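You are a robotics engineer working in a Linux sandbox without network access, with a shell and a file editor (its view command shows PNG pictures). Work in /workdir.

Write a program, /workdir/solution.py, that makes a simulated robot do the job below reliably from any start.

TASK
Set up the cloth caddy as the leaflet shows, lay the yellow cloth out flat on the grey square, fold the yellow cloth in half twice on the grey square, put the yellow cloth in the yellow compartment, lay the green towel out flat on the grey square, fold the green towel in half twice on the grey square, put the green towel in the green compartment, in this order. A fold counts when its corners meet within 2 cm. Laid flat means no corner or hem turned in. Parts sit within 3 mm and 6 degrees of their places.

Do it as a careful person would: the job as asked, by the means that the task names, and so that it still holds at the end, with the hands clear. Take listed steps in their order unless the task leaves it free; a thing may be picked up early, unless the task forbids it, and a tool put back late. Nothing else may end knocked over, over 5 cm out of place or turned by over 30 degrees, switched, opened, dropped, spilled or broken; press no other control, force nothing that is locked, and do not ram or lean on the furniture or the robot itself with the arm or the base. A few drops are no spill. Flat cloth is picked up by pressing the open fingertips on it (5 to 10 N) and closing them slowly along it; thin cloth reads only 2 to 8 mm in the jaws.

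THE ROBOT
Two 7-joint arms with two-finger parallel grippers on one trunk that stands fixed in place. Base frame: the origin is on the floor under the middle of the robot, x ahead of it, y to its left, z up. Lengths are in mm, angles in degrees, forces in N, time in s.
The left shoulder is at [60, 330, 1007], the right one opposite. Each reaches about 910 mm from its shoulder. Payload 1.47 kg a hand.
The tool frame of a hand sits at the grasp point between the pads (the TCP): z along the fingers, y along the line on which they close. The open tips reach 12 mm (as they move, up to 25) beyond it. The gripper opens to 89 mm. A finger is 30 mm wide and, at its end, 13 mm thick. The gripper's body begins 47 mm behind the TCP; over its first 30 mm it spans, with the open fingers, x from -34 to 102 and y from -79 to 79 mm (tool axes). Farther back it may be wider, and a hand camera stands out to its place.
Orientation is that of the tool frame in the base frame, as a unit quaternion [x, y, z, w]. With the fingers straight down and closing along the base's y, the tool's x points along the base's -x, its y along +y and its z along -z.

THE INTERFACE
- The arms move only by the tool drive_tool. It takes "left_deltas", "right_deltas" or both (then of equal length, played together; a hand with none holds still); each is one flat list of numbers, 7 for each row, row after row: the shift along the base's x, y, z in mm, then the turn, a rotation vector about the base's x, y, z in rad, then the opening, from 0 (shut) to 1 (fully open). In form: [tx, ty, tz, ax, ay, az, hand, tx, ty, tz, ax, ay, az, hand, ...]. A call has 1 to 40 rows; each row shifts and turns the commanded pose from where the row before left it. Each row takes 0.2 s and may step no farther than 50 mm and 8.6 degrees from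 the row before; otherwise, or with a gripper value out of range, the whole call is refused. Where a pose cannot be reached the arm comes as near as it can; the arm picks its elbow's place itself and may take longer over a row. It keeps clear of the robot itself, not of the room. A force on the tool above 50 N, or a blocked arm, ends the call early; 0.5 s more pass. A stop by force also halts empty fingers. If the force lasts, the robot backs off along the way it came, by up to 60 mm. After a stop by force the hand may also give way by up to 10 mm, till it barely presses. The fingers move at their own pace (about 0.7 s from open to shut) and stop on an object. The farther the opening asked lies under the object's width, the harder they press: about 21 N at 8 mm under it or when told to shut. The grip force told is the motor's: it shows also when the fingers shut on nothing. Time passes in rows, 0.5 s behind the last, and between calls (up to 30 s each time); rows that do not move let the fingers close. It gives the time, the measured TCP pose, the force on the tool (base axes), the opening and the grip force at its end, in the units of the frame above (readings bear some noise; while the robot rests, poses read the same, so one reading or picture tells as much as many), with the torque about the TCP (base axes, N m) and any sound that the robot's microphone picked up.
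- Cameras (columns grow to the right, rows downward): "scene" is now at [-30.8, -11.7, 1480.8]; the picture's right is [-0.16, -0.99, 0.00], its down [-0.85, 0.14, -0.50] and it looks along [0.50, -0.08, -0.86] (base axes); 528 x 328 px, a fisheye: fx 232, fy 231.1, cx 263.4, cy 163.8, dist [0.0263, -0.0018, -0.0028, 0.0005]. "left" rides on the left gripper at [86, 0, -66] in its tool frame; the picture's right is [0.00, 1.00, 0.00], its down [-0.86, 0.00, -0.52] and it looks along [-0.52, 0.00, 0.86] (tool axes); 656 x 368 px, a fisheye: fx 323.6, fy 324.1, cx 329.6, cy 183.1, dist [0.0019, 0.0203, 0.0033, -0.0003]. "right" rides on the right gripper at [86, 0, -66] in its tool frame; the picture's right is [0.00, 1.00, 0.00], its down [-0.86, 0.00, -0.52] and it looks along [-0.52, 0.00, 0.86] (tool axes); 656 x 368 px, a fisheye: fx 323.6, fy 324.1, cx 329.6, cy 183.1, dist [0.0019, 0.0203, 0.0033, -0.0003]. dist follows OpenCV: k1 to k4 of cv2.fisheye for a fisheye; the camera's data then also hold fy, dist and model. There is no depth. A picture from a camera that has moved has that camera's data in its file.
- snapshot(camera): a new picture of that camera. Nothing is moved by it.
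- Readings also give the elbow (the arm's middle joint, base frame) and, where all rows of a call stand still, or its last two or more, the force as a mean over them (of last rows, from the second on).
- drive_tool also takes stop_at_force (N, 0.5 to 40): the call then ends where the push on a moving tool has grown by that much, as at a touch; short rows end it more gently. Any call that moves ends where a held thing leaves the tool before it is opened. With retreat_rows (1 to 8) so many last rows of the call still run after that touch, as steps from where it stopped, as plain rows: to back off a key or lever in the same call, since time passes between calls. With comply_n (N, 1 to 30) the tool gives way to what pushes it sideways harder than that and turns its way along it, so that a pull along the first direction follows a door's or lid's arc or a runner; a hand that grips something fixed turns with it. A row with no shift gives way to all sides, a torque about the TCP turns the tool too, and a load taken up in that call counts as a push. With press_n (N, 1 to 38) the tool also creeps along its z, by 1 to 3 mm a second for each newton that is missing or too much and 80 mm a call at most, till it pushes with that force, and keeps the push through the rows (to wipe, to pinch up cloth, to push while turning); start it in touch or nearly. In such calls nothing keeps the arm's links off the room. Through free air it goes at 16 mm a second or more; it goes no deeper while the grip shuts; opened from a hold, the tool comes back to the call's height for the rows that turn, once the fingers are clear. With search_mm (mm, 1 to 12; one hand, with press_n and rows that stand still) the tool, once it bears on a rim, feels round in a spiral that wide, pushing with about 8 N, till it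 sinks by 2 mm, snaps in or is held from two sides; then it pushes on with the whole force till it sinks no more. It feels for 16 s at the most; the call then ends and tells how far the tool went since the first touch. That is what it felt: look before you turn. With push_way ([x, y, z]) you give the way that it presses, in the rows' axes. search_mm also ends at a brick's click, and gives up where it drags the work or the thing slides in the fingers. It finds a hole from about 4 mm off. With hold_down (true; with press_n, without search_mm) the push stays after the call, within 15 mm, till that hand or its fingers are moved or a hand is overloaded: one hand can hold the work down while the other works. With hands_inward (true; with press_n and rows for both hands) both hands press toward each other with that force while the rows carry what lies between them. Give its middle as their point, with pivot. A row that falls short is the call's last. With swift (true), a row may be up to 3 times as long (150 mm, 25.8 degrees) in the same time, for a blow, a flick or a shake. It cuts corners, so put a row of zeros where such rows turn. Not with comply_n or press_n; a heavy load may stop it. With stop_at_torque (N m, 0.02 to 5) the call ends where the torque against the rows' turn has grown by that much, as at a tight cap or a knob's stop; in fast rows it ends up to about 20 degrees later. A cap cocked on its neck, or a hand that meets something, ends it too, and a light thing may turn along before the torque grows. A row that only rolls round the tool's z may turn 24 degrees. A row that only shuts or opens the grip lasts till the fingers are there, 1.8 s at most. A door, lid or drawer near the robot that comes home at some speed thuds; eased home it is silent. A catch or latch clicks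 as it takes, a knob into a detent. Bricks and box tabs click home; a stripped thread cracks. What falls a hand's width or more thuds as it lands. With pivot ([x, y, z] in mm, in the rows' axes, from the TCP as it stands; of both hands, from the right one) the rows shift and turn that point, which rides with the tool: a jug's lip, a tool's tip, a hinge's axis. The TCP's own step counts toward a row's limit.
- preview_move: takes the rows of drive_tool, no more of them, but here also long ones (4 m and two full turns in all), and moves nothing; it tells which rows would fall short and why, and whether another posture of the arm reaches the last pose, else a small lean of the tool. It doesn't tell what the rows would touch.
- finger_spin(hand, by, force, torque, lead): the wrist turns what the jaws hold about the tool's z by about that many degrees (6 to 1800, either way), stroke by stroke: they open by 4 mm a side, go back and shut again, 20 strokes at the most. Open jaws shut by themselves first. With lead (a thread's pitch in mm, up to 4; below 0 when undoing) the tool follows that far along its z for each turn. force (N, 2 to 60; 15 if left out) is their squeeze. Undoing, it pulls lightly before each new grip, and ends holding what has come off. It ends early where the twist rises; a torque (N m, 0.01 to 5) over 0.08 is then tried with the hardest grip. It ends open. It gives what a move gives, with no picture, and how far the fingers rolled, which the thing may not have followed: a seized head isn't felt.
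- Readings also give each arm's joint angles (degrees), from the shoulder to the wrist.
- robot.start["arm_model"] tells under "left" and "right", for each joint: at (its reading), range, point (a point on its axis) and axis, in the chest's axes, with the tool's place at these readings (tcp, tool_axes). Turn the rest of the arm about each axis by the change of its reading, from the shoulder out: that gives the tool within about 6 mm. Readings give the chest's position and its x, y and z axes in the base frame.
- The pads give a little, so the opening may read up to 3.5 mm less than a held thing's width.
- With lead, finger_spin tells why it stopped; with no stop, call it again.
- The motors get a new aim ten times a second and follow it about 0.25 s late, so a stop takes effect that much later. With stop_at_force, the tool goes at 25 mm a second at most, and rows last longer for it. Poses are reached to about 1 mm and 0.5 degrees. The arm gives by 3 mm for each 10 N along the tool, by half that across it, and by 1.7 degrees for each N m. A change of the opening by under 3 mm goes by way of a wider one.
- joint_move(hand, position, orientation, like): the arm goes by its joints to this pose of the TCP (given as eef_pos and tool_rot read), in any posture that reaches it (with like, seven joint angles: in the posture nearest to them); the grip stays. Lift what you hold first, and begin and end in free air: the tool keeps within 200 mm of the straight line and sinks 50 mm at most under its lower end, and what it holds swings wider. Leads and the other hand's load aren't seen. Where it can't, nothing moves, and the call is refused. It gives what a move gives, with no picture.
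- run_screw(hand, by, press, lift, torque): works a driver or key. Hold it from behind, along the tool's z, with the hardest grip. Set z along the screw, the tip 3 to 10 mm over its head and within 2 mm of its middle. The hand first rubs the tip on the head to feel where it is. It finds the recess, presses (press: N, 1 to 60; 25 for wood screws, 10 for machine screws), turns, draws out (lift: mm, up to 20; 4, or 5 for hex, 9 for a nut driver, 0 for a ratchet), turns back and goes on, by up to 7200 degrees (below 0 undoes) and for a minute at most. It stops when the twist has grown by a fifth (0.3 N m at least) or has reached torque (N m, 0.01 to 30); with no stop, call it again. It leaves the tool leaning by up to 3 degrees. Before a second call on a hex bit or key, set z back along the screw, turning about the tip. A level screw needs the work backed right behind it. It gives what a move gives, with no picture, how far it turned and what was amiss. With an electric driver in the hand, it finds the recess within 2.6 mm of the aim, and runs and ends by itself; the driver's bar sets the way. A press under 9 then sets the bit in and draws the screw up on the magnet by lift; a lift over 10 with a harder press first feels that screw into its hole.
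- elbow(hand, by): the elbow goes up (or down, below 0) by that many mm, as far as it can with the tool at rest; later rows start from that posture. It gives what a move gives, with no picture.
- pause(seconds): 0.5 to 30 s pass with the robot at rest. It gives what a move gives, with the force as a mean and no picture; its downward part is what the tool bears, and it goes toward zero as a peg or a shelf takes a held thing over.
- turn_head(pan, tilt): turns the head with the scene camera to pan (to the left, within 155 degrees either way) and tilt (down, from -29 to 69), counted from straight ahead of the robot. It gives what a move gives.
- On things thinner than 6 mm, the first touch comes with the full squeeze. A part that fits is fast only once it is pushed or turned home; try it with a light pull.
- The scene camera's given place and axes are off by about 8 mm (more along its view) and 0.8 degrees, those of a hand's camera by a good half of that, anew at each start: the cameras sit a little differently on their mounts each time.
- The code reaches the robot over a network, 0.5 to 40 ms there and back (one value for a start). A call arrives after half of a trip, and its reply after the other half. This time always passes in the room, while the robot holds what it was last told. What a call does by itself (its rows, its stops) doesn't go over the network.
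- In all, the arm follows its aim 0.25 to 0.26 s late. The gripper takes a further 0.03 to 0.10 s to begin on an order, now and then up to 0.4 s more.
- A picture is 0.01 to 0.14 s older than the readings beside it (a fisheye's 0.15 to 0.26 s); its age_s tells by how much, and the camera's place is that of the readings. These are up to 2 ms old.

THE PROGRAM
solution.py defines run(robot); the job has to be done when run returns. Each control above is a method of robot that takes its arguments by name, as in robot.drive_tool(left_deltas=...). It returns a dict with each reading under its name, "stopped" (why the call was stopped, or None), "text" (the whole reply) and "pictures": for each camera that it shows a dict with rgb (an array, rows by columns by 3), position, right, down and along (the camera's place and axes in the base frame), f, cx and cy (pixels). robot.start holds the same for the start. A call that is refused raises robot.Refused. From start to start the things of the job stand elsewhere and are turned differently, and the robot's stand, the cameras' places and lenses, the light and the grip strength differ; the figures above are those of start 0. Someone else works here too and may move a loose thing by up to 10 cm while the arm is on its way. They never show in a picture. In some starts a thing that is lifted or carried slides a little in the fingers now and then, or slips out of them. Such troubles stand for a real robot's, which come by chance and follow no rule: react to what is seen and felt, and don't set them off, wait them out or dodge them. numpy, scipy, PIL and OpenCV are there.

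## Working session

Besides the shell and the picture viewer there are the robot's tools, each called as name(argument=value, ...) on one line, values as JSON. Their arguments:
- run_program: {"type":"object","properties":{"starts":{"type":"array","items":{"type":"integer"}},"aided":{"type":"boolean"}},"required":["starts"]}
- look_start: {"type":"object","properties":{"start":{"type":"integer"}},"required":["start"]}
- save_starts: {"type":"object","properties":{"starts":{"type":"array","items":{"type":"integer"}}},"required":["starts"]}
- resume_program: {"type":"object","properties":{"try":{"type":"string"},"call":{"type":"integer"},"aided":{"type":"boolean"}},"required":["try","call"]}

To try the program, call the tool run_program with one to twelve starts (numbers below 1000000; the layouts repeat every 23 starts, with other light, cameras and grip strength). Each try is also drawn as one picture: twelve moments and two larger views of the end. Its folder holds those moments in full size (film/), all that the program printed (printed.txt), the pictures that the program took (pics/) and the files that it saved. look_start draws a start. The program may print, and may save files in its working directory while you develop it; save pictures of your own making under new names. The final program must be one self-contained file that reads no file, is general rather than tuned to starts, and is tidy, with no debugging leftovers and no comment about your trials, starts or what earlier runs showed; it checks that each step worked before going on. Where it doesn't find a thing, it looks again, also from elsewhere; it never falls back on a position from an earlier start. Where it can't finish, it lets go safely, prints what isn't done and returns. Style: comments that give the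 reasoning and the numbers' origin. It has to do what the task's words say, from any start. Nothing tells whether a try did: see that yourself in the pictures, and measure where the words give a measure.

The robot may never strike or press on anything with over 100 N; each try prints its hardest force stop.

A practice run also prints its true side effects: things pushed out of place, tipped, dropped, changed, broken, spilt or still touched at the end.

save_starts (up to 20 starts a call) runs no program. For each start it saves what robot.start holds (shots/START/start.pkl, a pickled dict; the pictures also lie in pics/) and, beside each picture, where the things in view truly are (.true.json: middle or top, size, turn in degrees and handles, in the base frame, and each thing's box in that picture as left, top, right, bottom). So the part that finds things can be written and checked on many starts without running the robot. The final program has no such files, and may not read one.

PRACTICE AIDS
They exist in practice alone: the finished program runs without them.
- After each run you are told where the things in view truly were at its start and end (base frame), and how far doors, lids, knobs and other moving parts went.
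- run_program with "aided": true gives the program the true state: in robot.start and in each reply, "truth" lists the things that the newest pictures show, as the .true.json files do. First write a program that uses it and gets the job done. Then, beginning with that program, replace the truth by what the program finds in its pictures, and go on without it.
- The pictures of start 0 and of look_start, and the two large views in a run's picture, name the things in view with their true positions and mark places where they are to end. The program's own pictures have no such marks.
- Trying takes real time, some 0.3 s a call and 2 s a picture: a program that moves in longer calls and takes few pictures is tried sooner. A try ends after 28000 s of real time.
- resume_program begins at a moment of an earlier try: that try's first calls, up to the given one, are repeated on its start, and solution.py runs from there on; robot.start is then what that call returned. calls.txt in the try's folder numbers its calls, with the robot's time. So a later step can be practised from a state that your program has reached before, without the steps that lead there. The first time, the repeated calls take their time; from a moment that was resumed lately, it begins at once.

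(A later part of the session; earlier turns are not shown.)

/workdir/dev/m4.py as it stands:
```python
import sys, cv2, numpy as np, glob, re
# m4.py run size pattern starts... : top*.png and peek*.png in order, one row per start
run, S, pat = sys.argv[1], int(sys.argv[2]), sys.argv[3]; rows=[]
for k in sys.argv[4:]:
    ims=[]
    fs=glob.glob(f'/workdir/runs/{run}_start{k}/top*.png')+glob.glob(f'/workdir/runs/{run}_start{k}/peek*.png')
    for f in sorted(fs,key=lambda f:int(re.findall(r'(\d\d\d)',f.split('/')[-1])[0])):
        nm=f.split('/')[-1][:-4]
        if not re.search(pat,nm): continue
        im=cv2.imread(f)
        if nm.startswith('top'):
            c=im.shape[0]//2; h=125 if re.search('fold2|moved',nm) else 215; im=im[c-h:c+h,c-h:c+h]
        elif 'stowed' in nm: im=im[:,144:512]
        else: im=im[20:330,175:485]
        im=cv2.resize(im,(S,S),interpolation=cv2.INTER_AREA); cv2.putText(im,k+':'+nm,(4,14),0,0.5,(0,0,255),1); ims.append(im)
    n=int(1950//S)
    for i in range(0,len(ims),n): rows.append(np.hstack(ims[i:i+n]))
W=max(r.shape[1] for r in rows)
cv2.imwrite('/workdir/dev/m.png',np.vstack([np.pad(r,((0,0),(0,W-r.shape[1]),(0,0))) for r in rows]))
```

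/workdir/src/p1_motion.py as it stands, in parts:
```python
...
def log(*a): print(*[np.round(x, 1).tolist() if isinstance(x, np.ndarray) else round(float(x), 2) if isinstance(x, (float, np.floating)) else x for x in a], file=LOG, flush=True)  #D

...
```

run_program(starts=[0,1,2,3,4,5,6,7,8,9,10,11], aided=true)

```text
start 0: the program crashed; ended at 1229 s after 569 calls; force stops 0; side effects: none; picture: runs/025_start0/film.png
truly, at the start (base frame, mm): divider middle [739.0, -521.0, 770.0], turned -7.0 degrees; yellow marker peg middle [590.0, -596.0, 761.0], turned 106.0 degrees; green marker peg middle [582.0, -530.0, 761.0], turned 14.0 degrees; yellow cloth middle [539.0, 218.0, 762.0]; grey square top [605.0, -5.0, 740.0], turned -90.0 degrees; yellow compartment top [526.0, -300.0, 744.0], turned -90.0 degrees; green towel middle [786.0, 354.0, 759.0]; green compartment top [714.0, -300.0, 744.0], turned -90.0 degrees; marker holder middle [525.0, -480.0, 749.0], turned -90.0 degrees
truly, at the end (base frame, mm): divider middle [739.0, -521.0, 770.0], turned -7.0 degrees; yellow marker peg middle [590.0, -596.0, 761.0], turned 106.0 degrees; green marker peg middle [582.0, -530.0, 761.0], turned 14.0 degrees; yellow cloth middle [581.0, -13.0, 744.0]; grey square top [605.0, -5.0, 740.0], turned -90.0 degrees; yellow compartment top [525.0, -303.0, 744.0], turned -89.0 degrees; green towel middle [786.0, 354.0, 759.0]; green compartment top [713.0, -301.0, 744.0], turned -89.0 degrees; cloth caddy middle [619.0, -315.0, 762.0], turned -89.0 degrees; marker holder middle [525.0, -480.0, 749.0], turned -90.0 degrees
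Traceback (most recent call last):
  File "solution.py", line 1487, in run
    shape = cloth.lay_flat()
  File "solution.py", line 1327, in lay_flat
    raise Failed(f'the {self.colour} cloth could not be laid flat')
<run_path>.Failed: the yellow cloth could not be laid flat

start 1: the program ran to its end; ended at 552 s after 267 calls; force stops 0; side effects: none; picture: runs/025_start1/film.png
truly, at the start (base frame, mm): divider middle [724.0, -602.0, 770.0], turned -1.0 degrees; yellow marker peg middle [625.0, -657.0, 761.0], turned -112.0 degrees; green marker peg middle [431.0, -628.0, 761.0], turned -150.0 degrees; yellow cloth middle [537.0, 207.0, 757.0]; grey square top [605.0, -105.0, 740.0], turned -90.0 degrees; yellow compartment top [526.0, -400.0, 744.0], turned -90.0 degrees; green towel middle [773.0, 208.0, 758.0]; green compartment top [714.0, -400.0, 744.0], turned -90.0 degrees; marker holder middle [525.0, -580.0, 749.0], turned -90.0 degrees
truly, at the end (base frame, mm): divider middle [724.0, -602.0, 770.0], turned -1.0 degrees; yellow marker peg middle [625.0, -657.0, 761.0], turned -112.0 degrees; green marker peg middle [431.0, -628.0, 761.0], turned -150.0 degrees; yellow cloth middle [521.0, -409.0, 751.0]; grey square top [605.0, -105.0, 740.0], turned -90.0 degrees; yellow compartment top [526.0, -400.0, 744.0], turned -90.0 degrees; green towel middle [713.0, -387.0, 758.0]; green compartment top [714.0, -400.0, 744.0], turned -90.0 degrees; cloth caddy middle [620.0, -413.0, 762.0], turned -90.0 degrees; slotted rest middle [724.0, -602.0, 748.0], turned -1.0 degrees; marker holder middle [525.0, -580.0, 749.0], turned -90.0 degrees; leaflet middle [941.0, -176.0, 873.0], turned -91.0 degrees

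start 2: the program ran to its end; ended at 414 s after 216 calls; force stops 1, the hardest at 50 N; side effects: cc towel is still touched; picture: runs/025_start2/film.png
truly, at the start (base frame, mm): divider middle [714.0, -561.0, 770.0], turned 34.0 degrees; yellow marker peg middle [417.0, -567.0, 761.0], turned -145.0 degrees; green marker peg middle [548.0, -619.0, 751.0], turned -39.0 degrees; yellow cloth middle [536.0, 214.0, 755.0]; grey square top [605.0, -55.0, 740.0], turned -90.0 degrees; yellow compartment top [526.0, -350.0, 744.0], turned -90.0 degrees; green towel middle [789.0, 264.0, 757.0]; green compartment top [714.0, -350.0, 744.0], turned -90.0 degrees; cloth caddy middle [620.0, -363.0, 762.0], turned -90.0 degrees
truly, at the end (base frame, mm): divider middle [714.0, -561.0, 770.0], turned 34.0 degrees; yellow marker peg middle [417.0, -567.0, 761.0], turned -145.0 degrees; green marker peg middle [548.0, -619.0, 751.0], turned -39.0 degrees; yellow cloth middle [522.0, -348.0, 750.0]; grey square top [605.0, -55.0, 740.0], turned -90.0 degrees; yellow compartment top [526.0, -350.0, 744.0], turned -90.0 degrees; green towel middle [583.0, 89.0, 787.0]; green compartment top [714.0, -350.0, 744.0], turned -90.0 degrees; cloth caddy middle [620.0, -363.0, 762.0], turned -90.0 degrees; marker holder middle [568.0, -562.0, 749.0], turned -123.0 degrees; slotted rest middle [714.0, -561.0, 748.0], turned 34.0 degrees

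start 3: the program ran to its end; ended at 483 s after 238 calls; force stops 0; side effects: none; picture: runs/025_start3/film.png
truly, at the start (base frame, mm): divider middle [739.0, -569.0, 770.0], turned -24.0 degrees; yellow marker peg middle [510.0, -583.0, 761.0], turned -26.0 degrees; green marker peg middle [438.0, -555.0, 761.0], turned 67.0 degrees; yellow cloth middle [514.0, 287.0, 757.0]; grey square top [605.0, -55.0, 740.0], turned -90.0 degrees; yellow compartment top [526.0, -350.0, 744.0], turned -90.0 degrees; green towel middle [769.0, 258.0, 758.0]; green compartment top [714.0, -350.0, 744.0], turned -90.0 degrees; marker holder middle [525.0, -530.0, 749.0], turned -90.0 degrees
truly, at the end (base frame, mm): divider middle [739.0, -569.0, 770.0], turned -24.0 degrees; yellow marker peg middle [510.0, -583.0, 761.0], turned -26.0 degrees; green marker peg middle [438.0, -555.0, 761.0], turned 67.0 degrees; yellow cloth middle [521.0, -354.0, 751.0]; grey square top [605.0, -55.0, 740.0], turned -90.0 degrees; yellow compartment top [526.0, -350.0, 744.0], turned -90.0 degrees; green towel middle [710.0, -323.0, 764.0]; green compartment top [714.0, -350.0, 744.0], turned -90.0 degrees; cloth caddy middle [620.0, -363.0, 762.0], turned -90.0 degrees; slotted rest middle [739.0, -569.0, 748.0], turned -24.0 degrees; marker holder middle [525.0, -530.0, 749.0], turned -90.0 degrees; leaflet middle [948.0, -74.0, 873.0], turned -93.0 degrees

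start 4: the program ran to its end; ended at 534 s after 256 calls; force stops 0; side effects: none; picture: runs/025_start4/film.png
truly, at the start (base frame, mm): divider middle [729.0, -552.0, 770.0], turned -1.0 degrees; yellow marker peg middle [555.0, -589.0, 761.0], turned -112.0 degrees; green marker peg middle [453.0, -551.0, 761.0], turned 149.0 degrees; yellow cloth middle [547.0, 284.0, 758.0]; grey square top [605.0, -55.0, 740.0], turned -90.0 degrees; yellow compartment top [526.0, -350.0, 744.0], turned -90.0 degrees; green towel middle [781.0, 273.0, 759.0]; green compartment top [714.0, -350.0, 744.0], turned -90.0 degrees; marker holder middle [525.0, -530.0, 749.0], turned -90.0 degrees
truly, at the end (base frame, mm): divider middle [729.0, -552.0, 770.0], turned -1.0 degrees; yellow marker peg middle [555.0, -589.0, 761.0], turned -112.0 degrees; green marker peg middle [453.0, -551.0, 761.0], turned 149.0 degrees; yellow cloth middle [519.0, -367.0, 753.0]; grey square top [605.0, -55.0, 740.0], turned -90.0 degrees; yellow compartment top [526.0, -350.0, 744.0], turned -90.0 degrees; green towel middle [718.0, -345.0, 757.0]; green compartment top [714.0, -350.0, 744.0], turned -90.0 degrees; cloth caddy middle [620.0, -363.0, 762.0], turned -90.0 degrees; slotted rest middle [729.0, -552.0, 748.0], turned -1.0 degrees; marker holder middle [525.0, -530.0, 749.0], turned -90.0 degrees; leaflet middle [949.0, -34.0, 873.0], turned -91.0 degrees

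start 5: the program ran to its end; ended at 566 s after 291 calls; force stops 0; side effects: none; picture: runs/025_start5/film.png
truly, at the start (base frame, mm): divider middle [776.0, -426.0, 770.0], turned -3.0 degrees; yellow marker peg middle [614.0, -488.0, 751.0], turned -170.0 degrees; green marker peg middle [729.0, -565.0, 761.0], turned 67.0 degrees; yellow cloth middle [552.0, 352.0, 759.0]; grey square top [605.0, 45.0, 740.0], turned -90.0 degrees; yellow compartment top [526.0, -250.0, 744.0], turned -90.0 degrees; green towel middle [785.0, 368.0, 760.0]; green compartment top [714.0, -250.0, 744.0], turned -90.0 degrees; marker holder middle [575.0, -426.0, 749.0], turned -75.0 degrees
truly, at the end (base frame, mm): divider middle [776.0, -426.0, 770.0], turned -3.0 degrees; yellow marker peg middle [614.0, -488.0, 751.0], turned -170.0 degrees; green marker peg middle [729.0, -565.0, 761.0], turned 67.0 degrees; yellow cloth middle [521.0, -263.0, 750.0]; grey square top [605.0, 45.0, 740.0], turned -90.0 degrees; yellow compartment top [524.0, -256.0, 744.0], turned -89.0 degrees; green towel middle [701.0, -243.0, 757.0]; green compartment top [712.0, -253.0, 744.0], turned -89.0 degrees; cloth caddy middle [619.0, -267.0, 762.0], turned -89.0 degrees; marker holder middle [575.0, -426.0, 749.0], turned -75.0 degrees; slotted rest middle [776.0, -426.0, 748.0], turned -3.0 degrees; leaflet middle [930.0, -32.0, 873.0], turned -88.0 degrees

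start 6: the program crashed; ended at 1151 s after 572 calls; force stops 0; side effects: none; picture: runs/025_start6/film.png
truly, at the start (base frame, mm): divider middle [684.0, -604.0, 770.0], turned 28.0 degrees; yellow marker peg middle [536.0, -552.0, 751.0], turned 172.0 degrees; green marker peg middle [498.0, -684.0, 761.0], turned 165.0 degrees; yellow cloth middle [538.0, 152.0, 756.0]; grey square top [605.0, -105.0, 740.0], turned -90.0 degrees; yellow compartment top [526.0, -400.0, 744.0], turned -90.0 degrees; green towel middle [792.0, 206.0, 758.0]; green compartment top [714.0, -400.0, 744.0], turned -90.0 degrees; marker holder middle [502.0, -590.0, 749.0], turned -103.0 degrees
truly, at the end (base frame, mm): divider middle [684.0, -604.0, 770.0], turned 28.0 degrees; yellow marker peg middle [536.0, -552.0, 751.0], turned 172.0 degrees; yellow cloth middle [583.0, -95.0, 742.0]; grey square top [605.0, -105.0, 740.0], turned -90.0 degrees; yellow compartment top [526.0, -400.0, 744.0], turned -90.0 degrees; green towel middle [792.0, 206.0, 758.0]; cloth caddy middle [620.0, -413.0, 762.0], turned -90.0 degrees; marker holder middle [502.0, -590.0, 749.0], turned -103.0 degrees
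Traceback (most recent call last):
  File "solution.py", line 1487, in run
    shape = cloth.lay_flat()
  File "solution.py", line 1327, in lay_flat
    raise Failed(f'the {self.colour} cloth could not be laid flat')
<run_path>.Failed: the yellow cloth could not be laid flat

start 7: the program ran to its end; ended at 519 s after 264 calls; force stops 0; side effects: none; picture: runs/025_start7/film.png
truly, at the start (base frame, mm): divider middle [679.0, -523.0, 770.0], turned -1.0 degrees; yellow marker peg middle [655.0, -598.0, 761.0], turned -159.0 degrees; green marker peg middle [485.0, -611.0, 751.0], turned 4.0 degrees; yellow cloth middle [553.0, 172.0, 758.0]; grey square top [605.0, -55.0, 740.0], turned -90.0 degrees; yellow compartment top [526.0, -350.0, 744.0], turned -90.0 degrees; green towel middle [770.0, 283.0, 758.0]; green compartment top [714.0, -350.0, 744.0], turned -90.0 degrees; cloth caddy middle [620.0, -363.0, 762.0], turned -90.0 degrees; marker holder middle [480.0, -546.0, 749.0], turned -86.0 degrees
truly, at the end (base frame, mm): divider middle [679.0, -523.0, 770.0], turned -1.0 degrees; yellow marker peg middle [655.0, -598.0, 761.0], turned -159.0 degrees; green marker peg middle [485.0, -611.0, 751.0], turned 4.0 degrees; yellow cloth middle [529.0, -359.0, 751.0]; grey square top [605.0, -55.0, 740.0], turned -90.0 degrees; yellow compartment top [526.0, -350.0, 744.0], turned -90.0 degrees; green towel middle [713.0, -335.0, 758.0]; green compartment top [714.0, -350.0, 744.0], turned -90.0 degrees; cloth caddy middle [620.0, -363.0, 762.0], turned -90.0 degrees; slotted rest middle [679.0, -523.0, 748.0], turned -1.0 degrees; marker holder middle [480.0, -546.0, 749.0], turned -86.0 degrees; leaflet middle [950.0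, -119.0, 873.0], turned -93.0 degrees

start 8: the program ran to its end; ended at 496 s after 253 calls; force stops 0; side effects: none; picture: runs/025_start8/film.png
truly, at the start (base frame, mm): divider middle [676.0, -542.0, 770.0], turned -35.0 degrees; yellow marker peg middle [492.0, -607.0, 761.0], turned 112.0 degrees; green marker peg middle [433.0, -541.0, 761.0], turned -164.0 degrees; yellow cloth middle [534.0, 263.0, 756.0]; grey square top [605.0, -55.0, 740.0], turned -90.0 degrees; yellow compartment top [526.0, -350.0, 744.0], turned -90.0 degrees; green towel middle [775.0, 284.0, 759.0]; green compartment top [714.0, -350.0, 744.0], turned -90.0 degrees; cloth caddy middle [620.0, -363.0, 762.0], turned -90.0 degrees
truly, at the end (base frame, mm): divider middle [676.0, -542.0, 770.0], turned -35.0 degrees; yellow marker peg middle [492.0, -607.0, 761.0], turned 112.0 degrees; green marker peg middle [433.0, -541.0, 761.0], turned -164.0 degrees; yellow cloth middle [528.0, -342.0, 751.0]; grey square top [605.0, -55.0, 740.0], turned -90.0 degrees; yellow compartment top [526.0, -350.0, 744.0], turned -90.0 degrees; green towel middle [718.0, -341.0, 756.0]; green compartment top [714.0, -350.0, 744.0], turned -90.0 degrees; cloth caddy middle [620.0, -363.0, 762.0], turned -90.0 degrees; slotted rest middle [676.0, -542.0, 748.0], turned -35.0 degrees; marker holder middle [525.0, -530.0, 749.0], turned -90.0 degrees; leaflet middle [935.0, -159.0, 873.0], turned -91.0 degrees

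start 9: the program ran to its end; ended at 574 s after 281 calls; force stops 0; side effects: none; picture: runs/025_start9/film.png
truly, at the start (base frame, mm): divider middle [689.0, -580.0, 770.0], turned -16.0 degrees; yellow marker peg middle [627.0, -502.0, 761.0], turned 3.0 degrees; green marker peg middle [596.0, -656.0, 761.0], turned 7.0 degrees; yellow cloth middle [510.0, 189.0, 757.0]; grey square top [605.0, -55.0, 740.0], turned -90.0 degrees; yellow compartment top [526.0, -350.0, 744.0], turned -90.0 degrees; green towel middle [804.0, 281.0, 759.0]; green compartment top [714.0, -350.0, 744.0], turned -90.0 degrees; cloth caddy middle [620.0, -363.0, 762.0], turned -90.0 degrees
truly, at the end (base frame, mm): divider middle [689.0, -580.0, 770.0], turned -16.0 degrees; yellow marker peg middle [627.0, -502.0, 761.0], turned 3.0 degrees; green marker peg middle [596.0, -656.0, 761.0], turned 7.0 degrees; yellow cloth middle [523.0, -359.0, 750.0]; grey square top [605.0, -55.0, 740.0], turned -90.0 degrees; yellow compartment top [526.0, -352.0, 744.0], turned -90.0 degrees; green towel middle [804.0, 281.0, 759.0]; green compartment top [714.0, -351.0, 744.0], turned -90.0 degrees; cloth caddy middle [620.0, -364.0, 762.0], turned -90.0 degrees; marker holder middle [525.0, -530.0, 749.0], turned -90.0 degrees; slotted rest middle [689.0, -580.0, 748.0], turned -16.0 degrees

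start 10: the program ran to its end; ended at 504 s after 242 calls; force stops 0; side effects: none; picture: runs/025_start10/film.png
truly, at the start (base frame, mm): divider middle [727.0, -517.0, 770.0], turned 10.0 degrees; yellow marker peg middle [438.0, -609.0, 761.0], turned 63.0 degrees; green marker peg middle [572.0, -627.0, 761.0], turned 49.0 degrees; yellow cloth middle [558.0, 264.0, 755.0]; grey square top [605.0, -55.0, 740.0], turned -90.0 degrees; yellow compartment top [526.0, -350.0, 744.0], turned -90.0 degrees; green towel middle [789.0, 248.0, 757.0]; green compartment top [714.0, -350.0, 744.0], turned -90.0 degrees; marker holder middle [525.0, -530.0, 749.0], turned -90.0 degrees
truly, at the end (base frame, mm): divider middle [727.0, -517.0, 770.0], turned 10.0 degrees; yellow marker peg middle [438.0, -609.0, 761.0], turned 63.0 degrees; green marker peg middle [572.0, -627.0, 761.0], turned 49.0 degrees; yellow cloth middle [529.0, -350.0, 753.0]; grey square top [605.0, -55.0, 740.0], turned -90.0 degrees; yellow compartment top [526.0, -350.0, 744.0], turned -90.0 degrees; green towel middle [716.0, -345.0, 758.0]; green compartment top [714.0, -350.0, 744.0], turned -90.0 degrees; cloth caddy middle [620.0, -363.0, 762.0], turned -90.0 degrees; slotted rest middle [727.0, -517.0, 748.0], turned 10.0 degrees; marker holder middle [525.0, -530.0, 749.0], turned -90.0 degrees; leaflet middle [948.0, -58.0, 873.0], turned -89.0 degrees

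start 11: the program ran to its end; ended at 592 s after 297 calls; force stops 0; side effects: none; picture: runs/025_start11/film.png
truly, at the start (base frame, mm): divider middle [693.0, -579.0, 770.0], turned 14.0 degrees; yellow marker peg middle [484.0, -670.0, 761.0], turned -122.0 degrees; green marker peg middle [580.0, -684.0, 761.0], turned -147.0 degrees; yellow cloth middle [537.0, 225.0, 757.0]; grey square top [605.0, -105.0, 740.0], turned -90.0 degrees; yellow compartment top [526.0, -400.0, 744.0], turned -90.0 degrees; green towel middle [754.0, 216.0, 758.0]; green compartment top [714.0, -400.0, 744.0], turned -90.0 degrees; cloth caddy middle [620.0, -413.0, 762.0], turned -90.0 degrees; marker holder middle [525.0, -580.0, 749.0], turned -90.0 degrees; slotted rest middle [693.0, -579.0, 748.0], turned 14.0 degrees; leaflet middle [937.0, -185.0, 873.0], turned -86.0 degrees
truly, at the end (base frame, mm): divider middle [693.0, -579.0, 770.0], turned 14.0 degrees; yellow marker peg middle [484.0, -670.0, 761.0], turned -122.0 degrees; green marker peg middle [580.0, -684.0, 761.0], turned -147.0 degrees; yellow cloth middle [527.0, -402.0, 751.0]; grey square top [605.0, -105.0, 740.0], turned -90.0 degrees; yellow compartment top [526.0, -400.0, 744.0], turned -90.0 degrees; green towel middle [714.0, -390.0, 756.0]; green compartment top [714.0, -400.0, 744.0], turned -90.0 degrees; cloth caddy middle [620.0, -413.0, 762.0], turned -90.0 degrees; slotted rest middle [693.0, -579.0, 748.0], turned 14.0 degrees; marker holder middle [525.0, -580.0, 749.0], turned -90.0 degrees; leaflet middle [937.0, -185.0, 873.0], turned -86.0 degrees
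```

```bash
cd /workdir; cat > dev/lg.sh <<'E'
#!/bin/bash
# lg.sh run starts... : fold lines of the logs, compact
r=$1; shift
for k in "$@"; do echo "== $k"; awk '/FLAT/{p=1} p{print} /STOWED|failed/{p=0}' /workdir/runs/${r}_start$k/log.txt | grep -v -e untwist -e ^caddy | sed -E 's/look [0-9]+([a-z0-9]+) t [0-9.]+ cover [0-9.]+/\1/; s/centre \[[^]]*\]//; s/sides \[[^]]*\]//; s/ z \[[^]]*\] \[[^]]*\] f \[[^]]*\]//; s/ open \[[^]]*\]//; s/left right //; s/shot [0-9]+//; s/(SHORT [0-9]+ [a-z]+).*/\1/; s/oblong \[[^]]*\]//; s/seams [0-9]+//; s/sunk [-0-9.]+//; s/pinch [45][46] \[[^]]*\]//; s/; the commanded.*//; s/hang [0-9. ]+$//' | tr '\n' ' ' | sed 's/FLAT/\n /g; s/  */ /g' | grep -v '^ *$'; echo; done | grep -v '^$'
E
dev/lg.sh 025 1 2 3 4 5 7 8 9 10 11; python3 dev/m4.py 025 195 'fold2|stowed' 1 2 3 4 5 7 8 9 10 11
```

```text
== 1
 yellow 203.9 fold1 fill 1.04 neat [-4.7, -3.4] 0.98 VARIANT {'jaw': 89} True pinch 89 [5.1, 4.4] fold2 fill 1.12 neat [4.3, 1.5] 0.92 scoop 62 open 4.8 laid 4.8 fold2moved fill 1.12 neat [11.7, 1.2] 0.89 relay False scoop 62 open 7.7 laid 8.0 stowed [-80.0, -66.9] [64.1, 67.1] STOWED True 
 green 411.6 fold1 fill 1.03 neat [-0.8, -5.1] 0.97 VARIANT {'jaw': 89} True pinch 89 [14.0, 11.3] fold2 fill 1.13 neat [19.2, 4.8] 0.83 scoop 46 open 8.2 laid 8.1 fold2moved fill 1.12 neat [24.5, -2.0] 0.92 relay False scoop 46 open 10.9 laid 8.9 stowed [-66.1, -64.1] [79.1, 88.0] STOWED False 
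== 2
 yellow 142.5 fold1 fill 1.04 neat [-1.4, -3.0] 0.98 VARIANT {'jaw': 89, 'inset': 20} True pinch 89 [3.8, 4.8] fold2 fill 1.11 neat [5.3, 4.7] 0.87 scoop 62 open 6.5 laid 6.5 fold2moved fill 1.1 neat [11.7, 4.1] 0.87 relay False scoop 62 open 6.3 laid 6.3 stowed [-66.1, -66.0] [67.1, 72.0] STOWED True 
 green 338.4 STOP 177 stopped in row 7 (left hand): the force on the tool passed its limit at 50 N (the readings are from after the stop) SHORT 202 left fold1 fill 1.49 neat [102.6, 104.8] 0.67 VARIANT {'jaw': 89, 'inset': 20} False SHORT 204 left SHORT 204 right SHORT 205 left SHORT 205 right SHORT 206 left SHORT 206 right STOP 207 stopped in row 9 (left hand): the arm was blocked pinch 89 [11.0, 0.2] fold2 failed 
== 3
 yellow 148.2 fold1 fill 1.03 neat [-0.9, -3.5] 0.99 VARIANT {'jaw': 89, 'inset': 32} True pinch 89 [4.1, 4.2] fold2 fill 1.12 neat [5.1, -0.4] 0.95 scoop 62 open 4.9 laid 4.9 fold2moved fill 1.09 neat [-2.5, -4.6] 0.94 relay True scoop 62 open 5.5 laid 5.3 stowed [-67.0, -68.9] [67.0, 65.1] STOWED True 
 green 348.6 fold1 fill 1.03 neat [-0.4, -5.6] 0.97 VARIANT {'jaw': 89, 'inset': 32} True pinch 89 [12.0, 12.0] fold2 fill 1.2 neat [31.7, -14.9] 0.72 scoop 46 open 8.8 laid 8.8 fold2moved fill 1.05 neat [77.3, -0.1] 0.84 relay False scoop 46 open 10.9 laid 10.7 stowed [-76.9, -66.0] [67.1, 121.0] STOWED False 
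== 4
 yellow 199.7 fold1 fill 1.04 neat [-1.5, -3.0] 0.98 VARIANT {'jaw': 82} True pinch 82 [4.0, 5.2] fold2 fill 1.11 neat [4.9, -0.1] 0.93 scoop 62 open 7.2 laid 7.1 fold2moved fill 1.13 neat [-0.7, -7.6] 0.93 relay True scoop 62 open 10.3 laid 7.4 stowed [-70.0, -75.0] [67.0, 65.0] STOWED True 
 green 407.8 fold1 fill 1.04 neat [-1.8, -5.4] 0.97 VARIANT {'jaw': 82} True pinch 82 [9.1, 10.8] fold2 fill 1.14 neat [8.5, -3.0] 0.91 scoop 46 open 9.5 laid 9.3 fold2moved fill 1.13 neat [5.2, -3.5] 0.89 relay False scoop 46 open 11.4 laid 10.3 stowed [-66.0, -66.0] [77.0, 75.0] STOWED True 
== 5
 yellow 187.1 fold1 fill 1.07 neat [-2.0, -2.7] 0.98 VARIANT {'jaw': 89} True pinch 89 [4.5, 4.5] fold2 fill 1.14 neat [9.9, 7.9] 0.89 scoop 62 open 3.9 laid 3.9 fold2moved fill 1.08 neat [0.7, 0.4] 0.95 relay True scoop 62 open 13.3 laid 10.7 stowed [-67.3, -69.5] [66.8, 66.7] STOWED True 
 green 438.5 fold1 fill 1.04 neat [-2.8, -4.9] 0.97 VARIANT {'jaw': 89} True pinch 89 [10.0, 8.6] fold2 fill 1.16 neat [9.8, 2.3] 0.91 scoop 46 open 7.5 laid 7.0 fold2moved fill 1.18 neat [22.3, -0.0] 0.83 relay False scoop 46 open 9.7 laid 9.2 stowed [-80.6, -65.1] [66.1, 84.8] STOWED True 
== 7
 yellow 220.1 fold1 fill 1.05 neat [-1.9, -4.2] 0.98 VARIANT {'jaw': 89, 'inset': 32} True pinch 89 [4.8, 4.4] fold2 fill 1.1 neat [-1.2, -3.3] 0.96 scoop 62 open 7.2 laid 7.5 stowed [-67.0, -71.0] [66.0, 65.0] STOWED True 
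 green 392.6 fold1 fill 1.04 neat [0.8, -6.3] 0.96 VARIANT {'jaw': 89, 'inset': 32} True pinch 89 [8.7, 10.9] fold2 fill 1.21 neat [27.7, -0.6] 0.86 scoop 46 open 6.8 laid 6.8 fold2moved fill 1.2 neat [22.9, -4.6] 0.9 relay False scoop 46 open 10.5 laid 9.8 stowed [-72.0, -66.0] [69.9, 90.0] STOWED False 
== 8
 yellow 182.7 fold1 fill 1.05 neat [0.5, -4.8] 0.98 VARIANT {'jaw': 82} True pinch 82 [5.3, 3.9] fold2 fill 1.13 neat [-0.1, -4.1] 0.95 scoop 62 open 3.5 laid 3.5 stowed [-67.0, -66.0] [66.0, 74.0] STOWED True 
 green 397.8 fold1 fill 1.03 neat [-1.8, -2.4] 0.95 VARIANT {'jaw': 82} True pinch 82 [9.1, 10.6] fold2 fill 1.1 neat [0.4, -2.2] 0.95 scoop 46 open 11.9 laid 8.3 stowed [-67.0, -66.0] [78.0, 79.0] STOWED True 
== 9
 yellow 470.9 fold1 fill 1.06 neat [1.1, -2.7] 0.98 VARIANT {'jaw': 89} True pinch 89 [5.0, 4.9] fold2 fill 1.04 neat [-3.5, -4.3] 0.97 scoop 62 open 7.6 laid 8.0 stowed [-65.2, -74.2] [67.2, 65.1] STOWED True 
== 10
 yellow 150.0 fold1 fill 1.07 neat [1.6, -3.6] 0.98 VARIANT {'jaw': 89, 'inset': 20} True pinch 89 [3.8, 3.5] fold2 fill 1.18 neat [5.3, 3.6] 0.91 scoop 62 open 4.0 laid 3.6 fold2moved fill 1.22 neat [18.4, -1.9] 0.83 relay False scoop 62 open 5.2 laid 5.2 stowed [-70.0, -66.0] [68.0, 77.0] STOWED True 
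 green 374.9 fold1 fill 1.03 neat [-3.3, -6.0] 0.97 VARIANT {'jaw': 89, 'inset': 20} True pinch 89 [9.7, 11.0] fold2 fill 1.63 neat [34.3, -32.8] 0.72 scoop 46 open 7.5 laid 7.5 fold2moved fill 1.07 neat [43.3, 13.2] 0.79 relay False scoop 46 open 11.4 laid 10.3 stowed [-72.1, -70.0] [75.0, 86.0] STOWED False 
== 11
 yellow 194.2 fold1 fill 1.03 neat [-0.9, -2.9] 0.98 VARIANT {'jaw': 89, 'inset': 32} True pinch 89 [5.1, 8.5] fold2 fill 1.13 neat [6.4, -2.2] 0.9 scoop 62 open 15.2 laid 15.2 fold2moved fill 1.11 neat [1.9, -7.8] 0.93 relay True scoop 62 open 11.9 laid 11.4 stowed [-66.0, -66.0] [68.0, 66.0] STOWED True 
 green 460.8 fold1 fill 1.03 neat [2.0, -4.5] 0.95 VARIANT {'jaw': 89, 'inset': 32} True pinch 89 [10.0, 12.5] fold2 fill 1.17 neat [17.7, -2.8] 0.91 scoop 46 open 11.8 laid 11.7 fold2moved fill 1.16 neat [17.9, 3.2] 0.86 relay False scoop 46 open 12.9 laid 9.3 stowed [-74.0, -66.0] [67.0, 84.0] STOWED True 
```

View /workdir/dev/m.png

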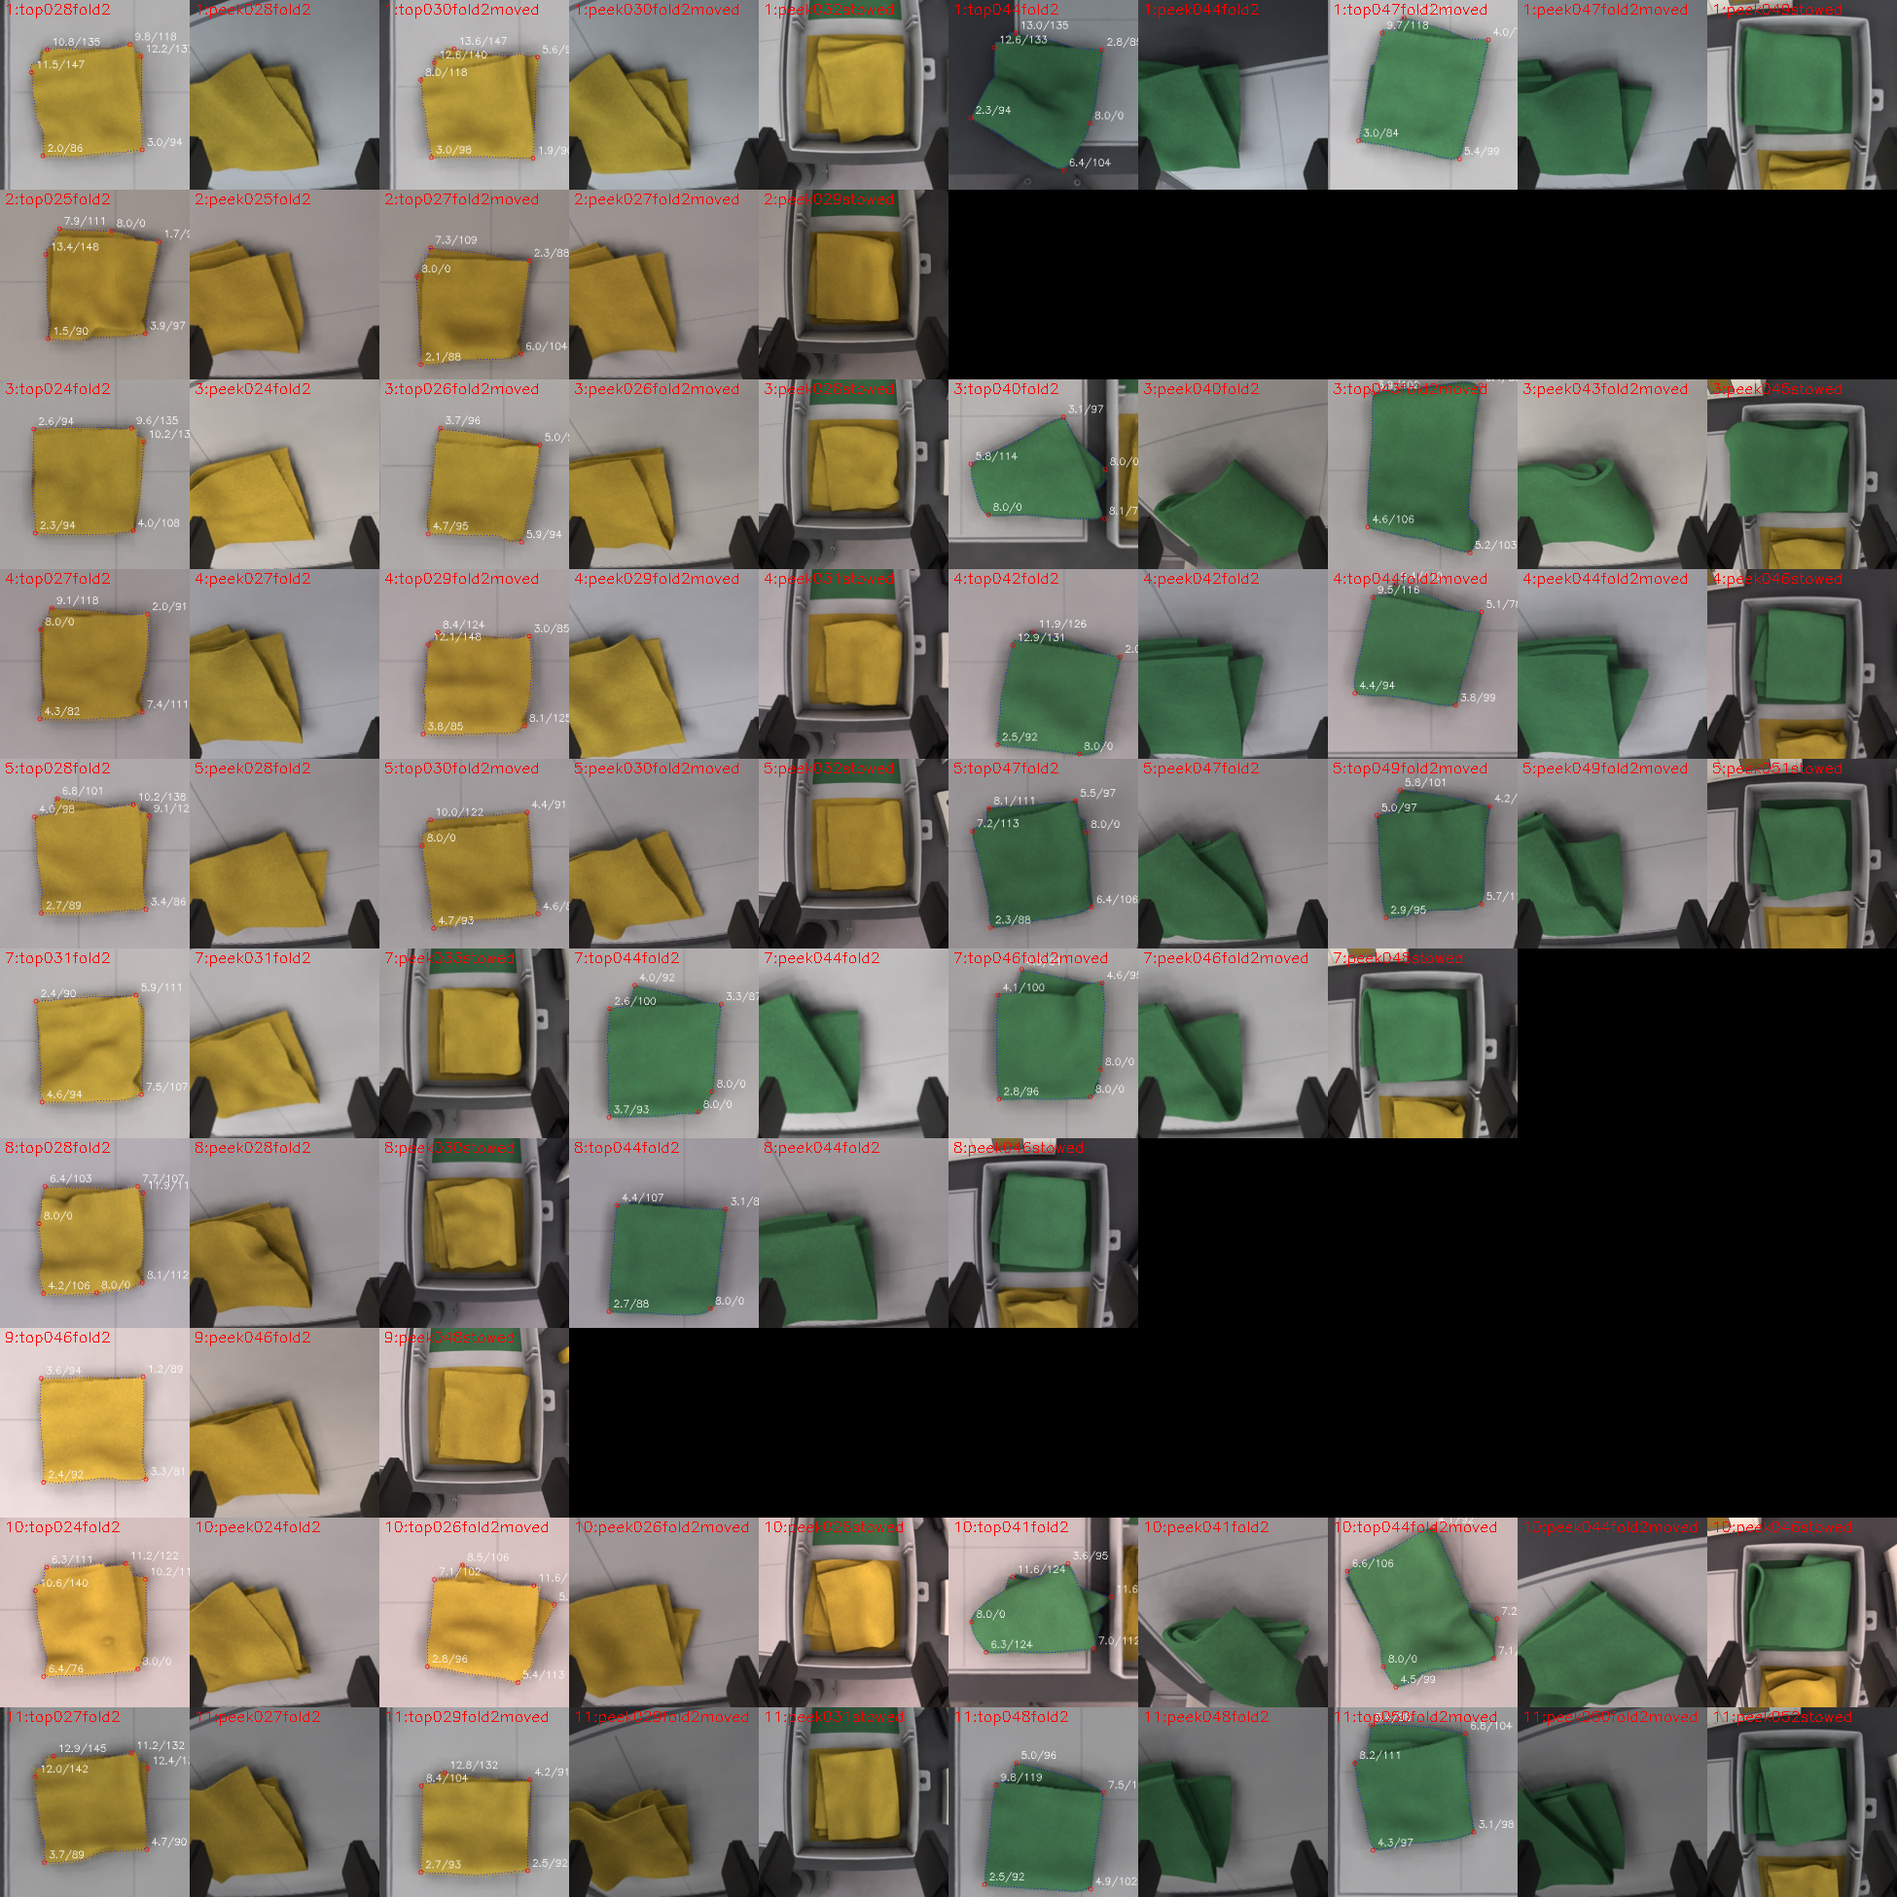

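```bash
cd /workdir; for f in dev/cl*.py dev/e[6-9].py dev/e1[01].py; do echo "== $f $(stat -c %y $f | cut -c6-16)"; grep -E '^\s*def |^VAR|^FOLD' $f | cut -c1-150; done; ls dev/o; python3 dev/m4.py 025 190 'top' 0 6
```

```text
== dev/cl.py 12-21 11:03
def azim(h, p): return bearing(np.asarray(p)[:2] - A(60, 330 * SIDE[h]))
def radius(h, p): return float(np.linalg.norm(np.asarray(p)[:2] - A(60, 330 * SIDE[h])))
def wrap(a): return (a + 180) % 360 - 180
def in_range(h, p, yaw):
def yaw_ok(h, p, yaw, lim=160): return abs(wrap(yaw - 180 - azim(h, p))) < lim
def tip_pose(p, a, z): return A(p[0], p[1], z) - rot(a).apply(A(0, 0, 25))
def reach_lean(h, p, yaw):
def pinch(b, spots, w, f=7):
def holds(b, h): return b.last[h + '_opening'] > 1.0
def corner_spot(h, q, col):
    def __init__(s, b, sq):
    def look(s, h, col, c, height=400, tag=''):
    def release(s, hands, away=None):
    def trail(s, h, yaw):
    def spread(s, col, way, width):
        def both(x, z, w, lean):
    def flatten(s, col, c):
== dev/cl2.py 12-21 11:29
def azim(h, p): return bearing(np.asarray(p)[:2] - A(60, 330 * SIDE[h]))
def radius(h, p): return float(np.linalg.norm(np.asarray(p)[:2] - A(60, 330 * SIDE[h])))
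def wrap(a): return (a + 180) % 360 - 180
def in_range(h, p, yaw):
def tip_pose(p, a, z): return A(p[0], p[1], z) - rot(a).apply(A(0, 0, 25))
def reach_lean(h, p, yaw):
def holds(b, h): return b.last[h + '_opening'] > 0.8
def quad(o):
def across(o, p, d):
def run_of(o, i, sgn, most=310):
def seams(rgb, mask):
def apart(p):
    def __init__(s, b, sq, col):
    def look(s, h, c, height=400, tag=''):
    def mark(s, spots):
    def pose(s, h, q, turn=0):
    def refine(s, h, q):
    def pinch(s, spots, turn=0, f=7, jaw=None):
    def release(s, hands, shift=(0, 0)):
    def trail(s, h, yaw):
    def pairs(s, st):
    def spread(s, sp, centre):
        def both(x, z, w, lean):
    def put_down(s):
    def flat(s, st):
    def flatten(s, c, limit):
    def fold1_mid(s, st):
        def both(x, z, w, lean=0): return {h: (A(x, sq[1] + SIDE[h] * w / 2, TABLE + z), att(270 if h == L else 90, lean, 0)) for h in (L, R)}
    def fold1_end(s, st):
        def at(t, z, lean):
    def fold2_mid(s, st):
    def fold2_end(s, st):
== dev/cl3.py 12-21 11:55
def azim(h, p): return bearing(np.asarray(p)[:2] - A(60, 330 * SIDE[h]))
def radius(h, p): return float(np.linalg.norm(np.asarray(p)[:2] - A(60, 330 * SIDE[h])))
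def wrap(a): return (a + 180) % 360 - 180
def in_range(h, p, yaw):
def tip_pose(p, a, z): return A(p[0], p[1], z) - rot(a).apply(A(0, 0, 25))
def reach_lean(h, p, yaw):
def holds(b, h): return b.last[h + '_opening'] > 0.8
def quad(o):
def across(o, p, d):
def seams(rgb, mask):
def apart(p):
    def __init__(s, b, sq, col):
    def look(s, h, c, height=400, tag=''):
    def mark(s, spots):
    def pose(s, h, q, turn=0):
    def hover(s, h, q, turn=0):
    def refine(s, h, q):
    def take(s, h, q, turn=0, f=7):
    def release(s, hands, shift=(0, 0)):
    def trail(s, h, yaw):
    def pairs(s, st):
    def spread(s, sp):
        def both(x, z, w, lean):
    def put_down(s):
    def flat(s, st):
    def flatten(s, c, limit):
    def lay(s, at, half, hands):
    def fold1(s, st):
        def both(x, z, w, lean=0): return {h: (A(x, sq[1] + SIDE[h] * w / 2, TABLE + z), att(270 if h == L else 90, lean, 0)) for h in (L, R)}
    def fold2(s, st):
        def both(y, z, w, lean=0):
    def stow(s, st, box):
== dev/cl4.py 12-21 12:26
def azim(h, p): return bearing(np.asarray(p)[:2] - A(60, 330 * SIDE[h]))
def radius(h, p): return float(np.linalg.norm(np.asarray(p)[:2] - A(60, 330 * SIDE[h])))
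def wrap(a): return (a + 180) % 360 - 180
def in_range(h, p, yaw):
def tip_pose(p, a, z): return A(p[0], p[1], z) - rot(a).apply(A(0, 0, 25))
def reach_lean(h, p, yaw):
def holds(b, h): return b.last[h + '_opening'] > 0.8
def quad(o):
def across(o, p, d):
def seams(rgb, mask):
def apart(p):
def dir2(a): return heading(a)[:2]
    def __init__(s, b, sq, col):
    def look(s, h, c, height=400, tag=''):
    def mark(s, spots):
    def pose(s, h, q):
    def hover(s, h, q):
    def refine(s, h, q, within):
    def take(s, h, q, f=7, within=45):
    def release(s, hands):
    def unpinch(s, shift, f=4):
    def trail(s, h, yaw):
    def pairs(s, st):
    def spread(s, sp, heap):
        def both(x, z, w, lean, out=15):
        def at(t, z, k=0):
    def put_down(s):
    def flat(s, st):
    def flatten(s, c, limit, stop=True):
== dev/cl5.py 12-21 12:46
def azim(h, p): return bearing(np.asarray(p)[:2] - A(60, 330 * SIDE[h]))
def radius(h, p): return float(np.linalg.norm(np.asarray(p)[:2] - A(60, 330 * SIDE[h])))
def wrap(a): return (a + 180) % 360 - 180
def in_range(h, p, yaw):
def tip_pose(p, a, z): return A(p[0], p[1], z) - rot(a).apply(A(0, 0, 25))
def reach_lean(h, p, yaw):
def holds(b, h): return b.last[h + '_opening'] > 0.8
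def quad(o):
def across(o, p, d):
def seams(rgb, mask):
def apart(p):
def dir2(a): return heading(a)[:2]
    def __init__(s, b, sq, col):
    def look(s, h, c, height=400, tag=''):
    def mark(s, spots):
    def pose(s, h, q):
    def hover(s, h, q):
    def refine(s, h, q, within):
    def take(s, h, q, f=7, within=45):
    def release(s, hands):
    def unpinch(s, shift, f=4, jaw=None):
    def trail(s, h, yaw):
    def pairs(s, st):
    def spread(s, sp, heap):
        def both(x, z, w, lean, out=15):
        def at(t, z, k=0):
    def put_down(s):
    def flat(s, st):
    def flatten(s, c, limit, stop=True):
    def lay(s, at, half, hands):
    def fold1(s, st):
        def both(c, z, w, turn, lean=0): return {h: (A(*(c + dir2(90 + turn) * SIDE[h] * w / 2), TABLE + z), att(90 + turn, lean, turn)) for h in (L, 
    def fold2(s, st):
        def both(c, z, w, ang, lean=0):
    def stow(s, st, box, floor):
== dev/e6.py 12-21 11:03
def run(robot):
== dev/e7.py 12-21 11:15
def quad(o):
def across(o, p, d):
def run(robot):
    def both(x, z, w, lean=0): return {h: (A(x, sq[1] + SIDE[h] * w / 2, TABLE + z), att(270 if h == L else 90, lean, 180)) for h in (L, R)}
== dev/e8.py 12-21 11:54
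def run(robot):
== dev/e9.py 12-21 11:49
def run(robot):
    def preview(tg):
== dev/e10.py 12-21 12:26
def run(robot):
== dev/e11.py 12-21 12:46
def run(robot):
p4_old.py
p5_old.py
top02.png
top03.png
top06.png
top12.png
top13.png
top14.png
top15.png
top18.png
top22.png
top23.png
top24.png
top27.png
top32.png
top33.png
top36.png
top42.png
top43.png
top46.png
top52.png
top53.png
top54.png
top57.png
top62.png
top63.png
top64.png
top65.png
top68.png
top72.png
top73.png
top74.png
top77.png
```

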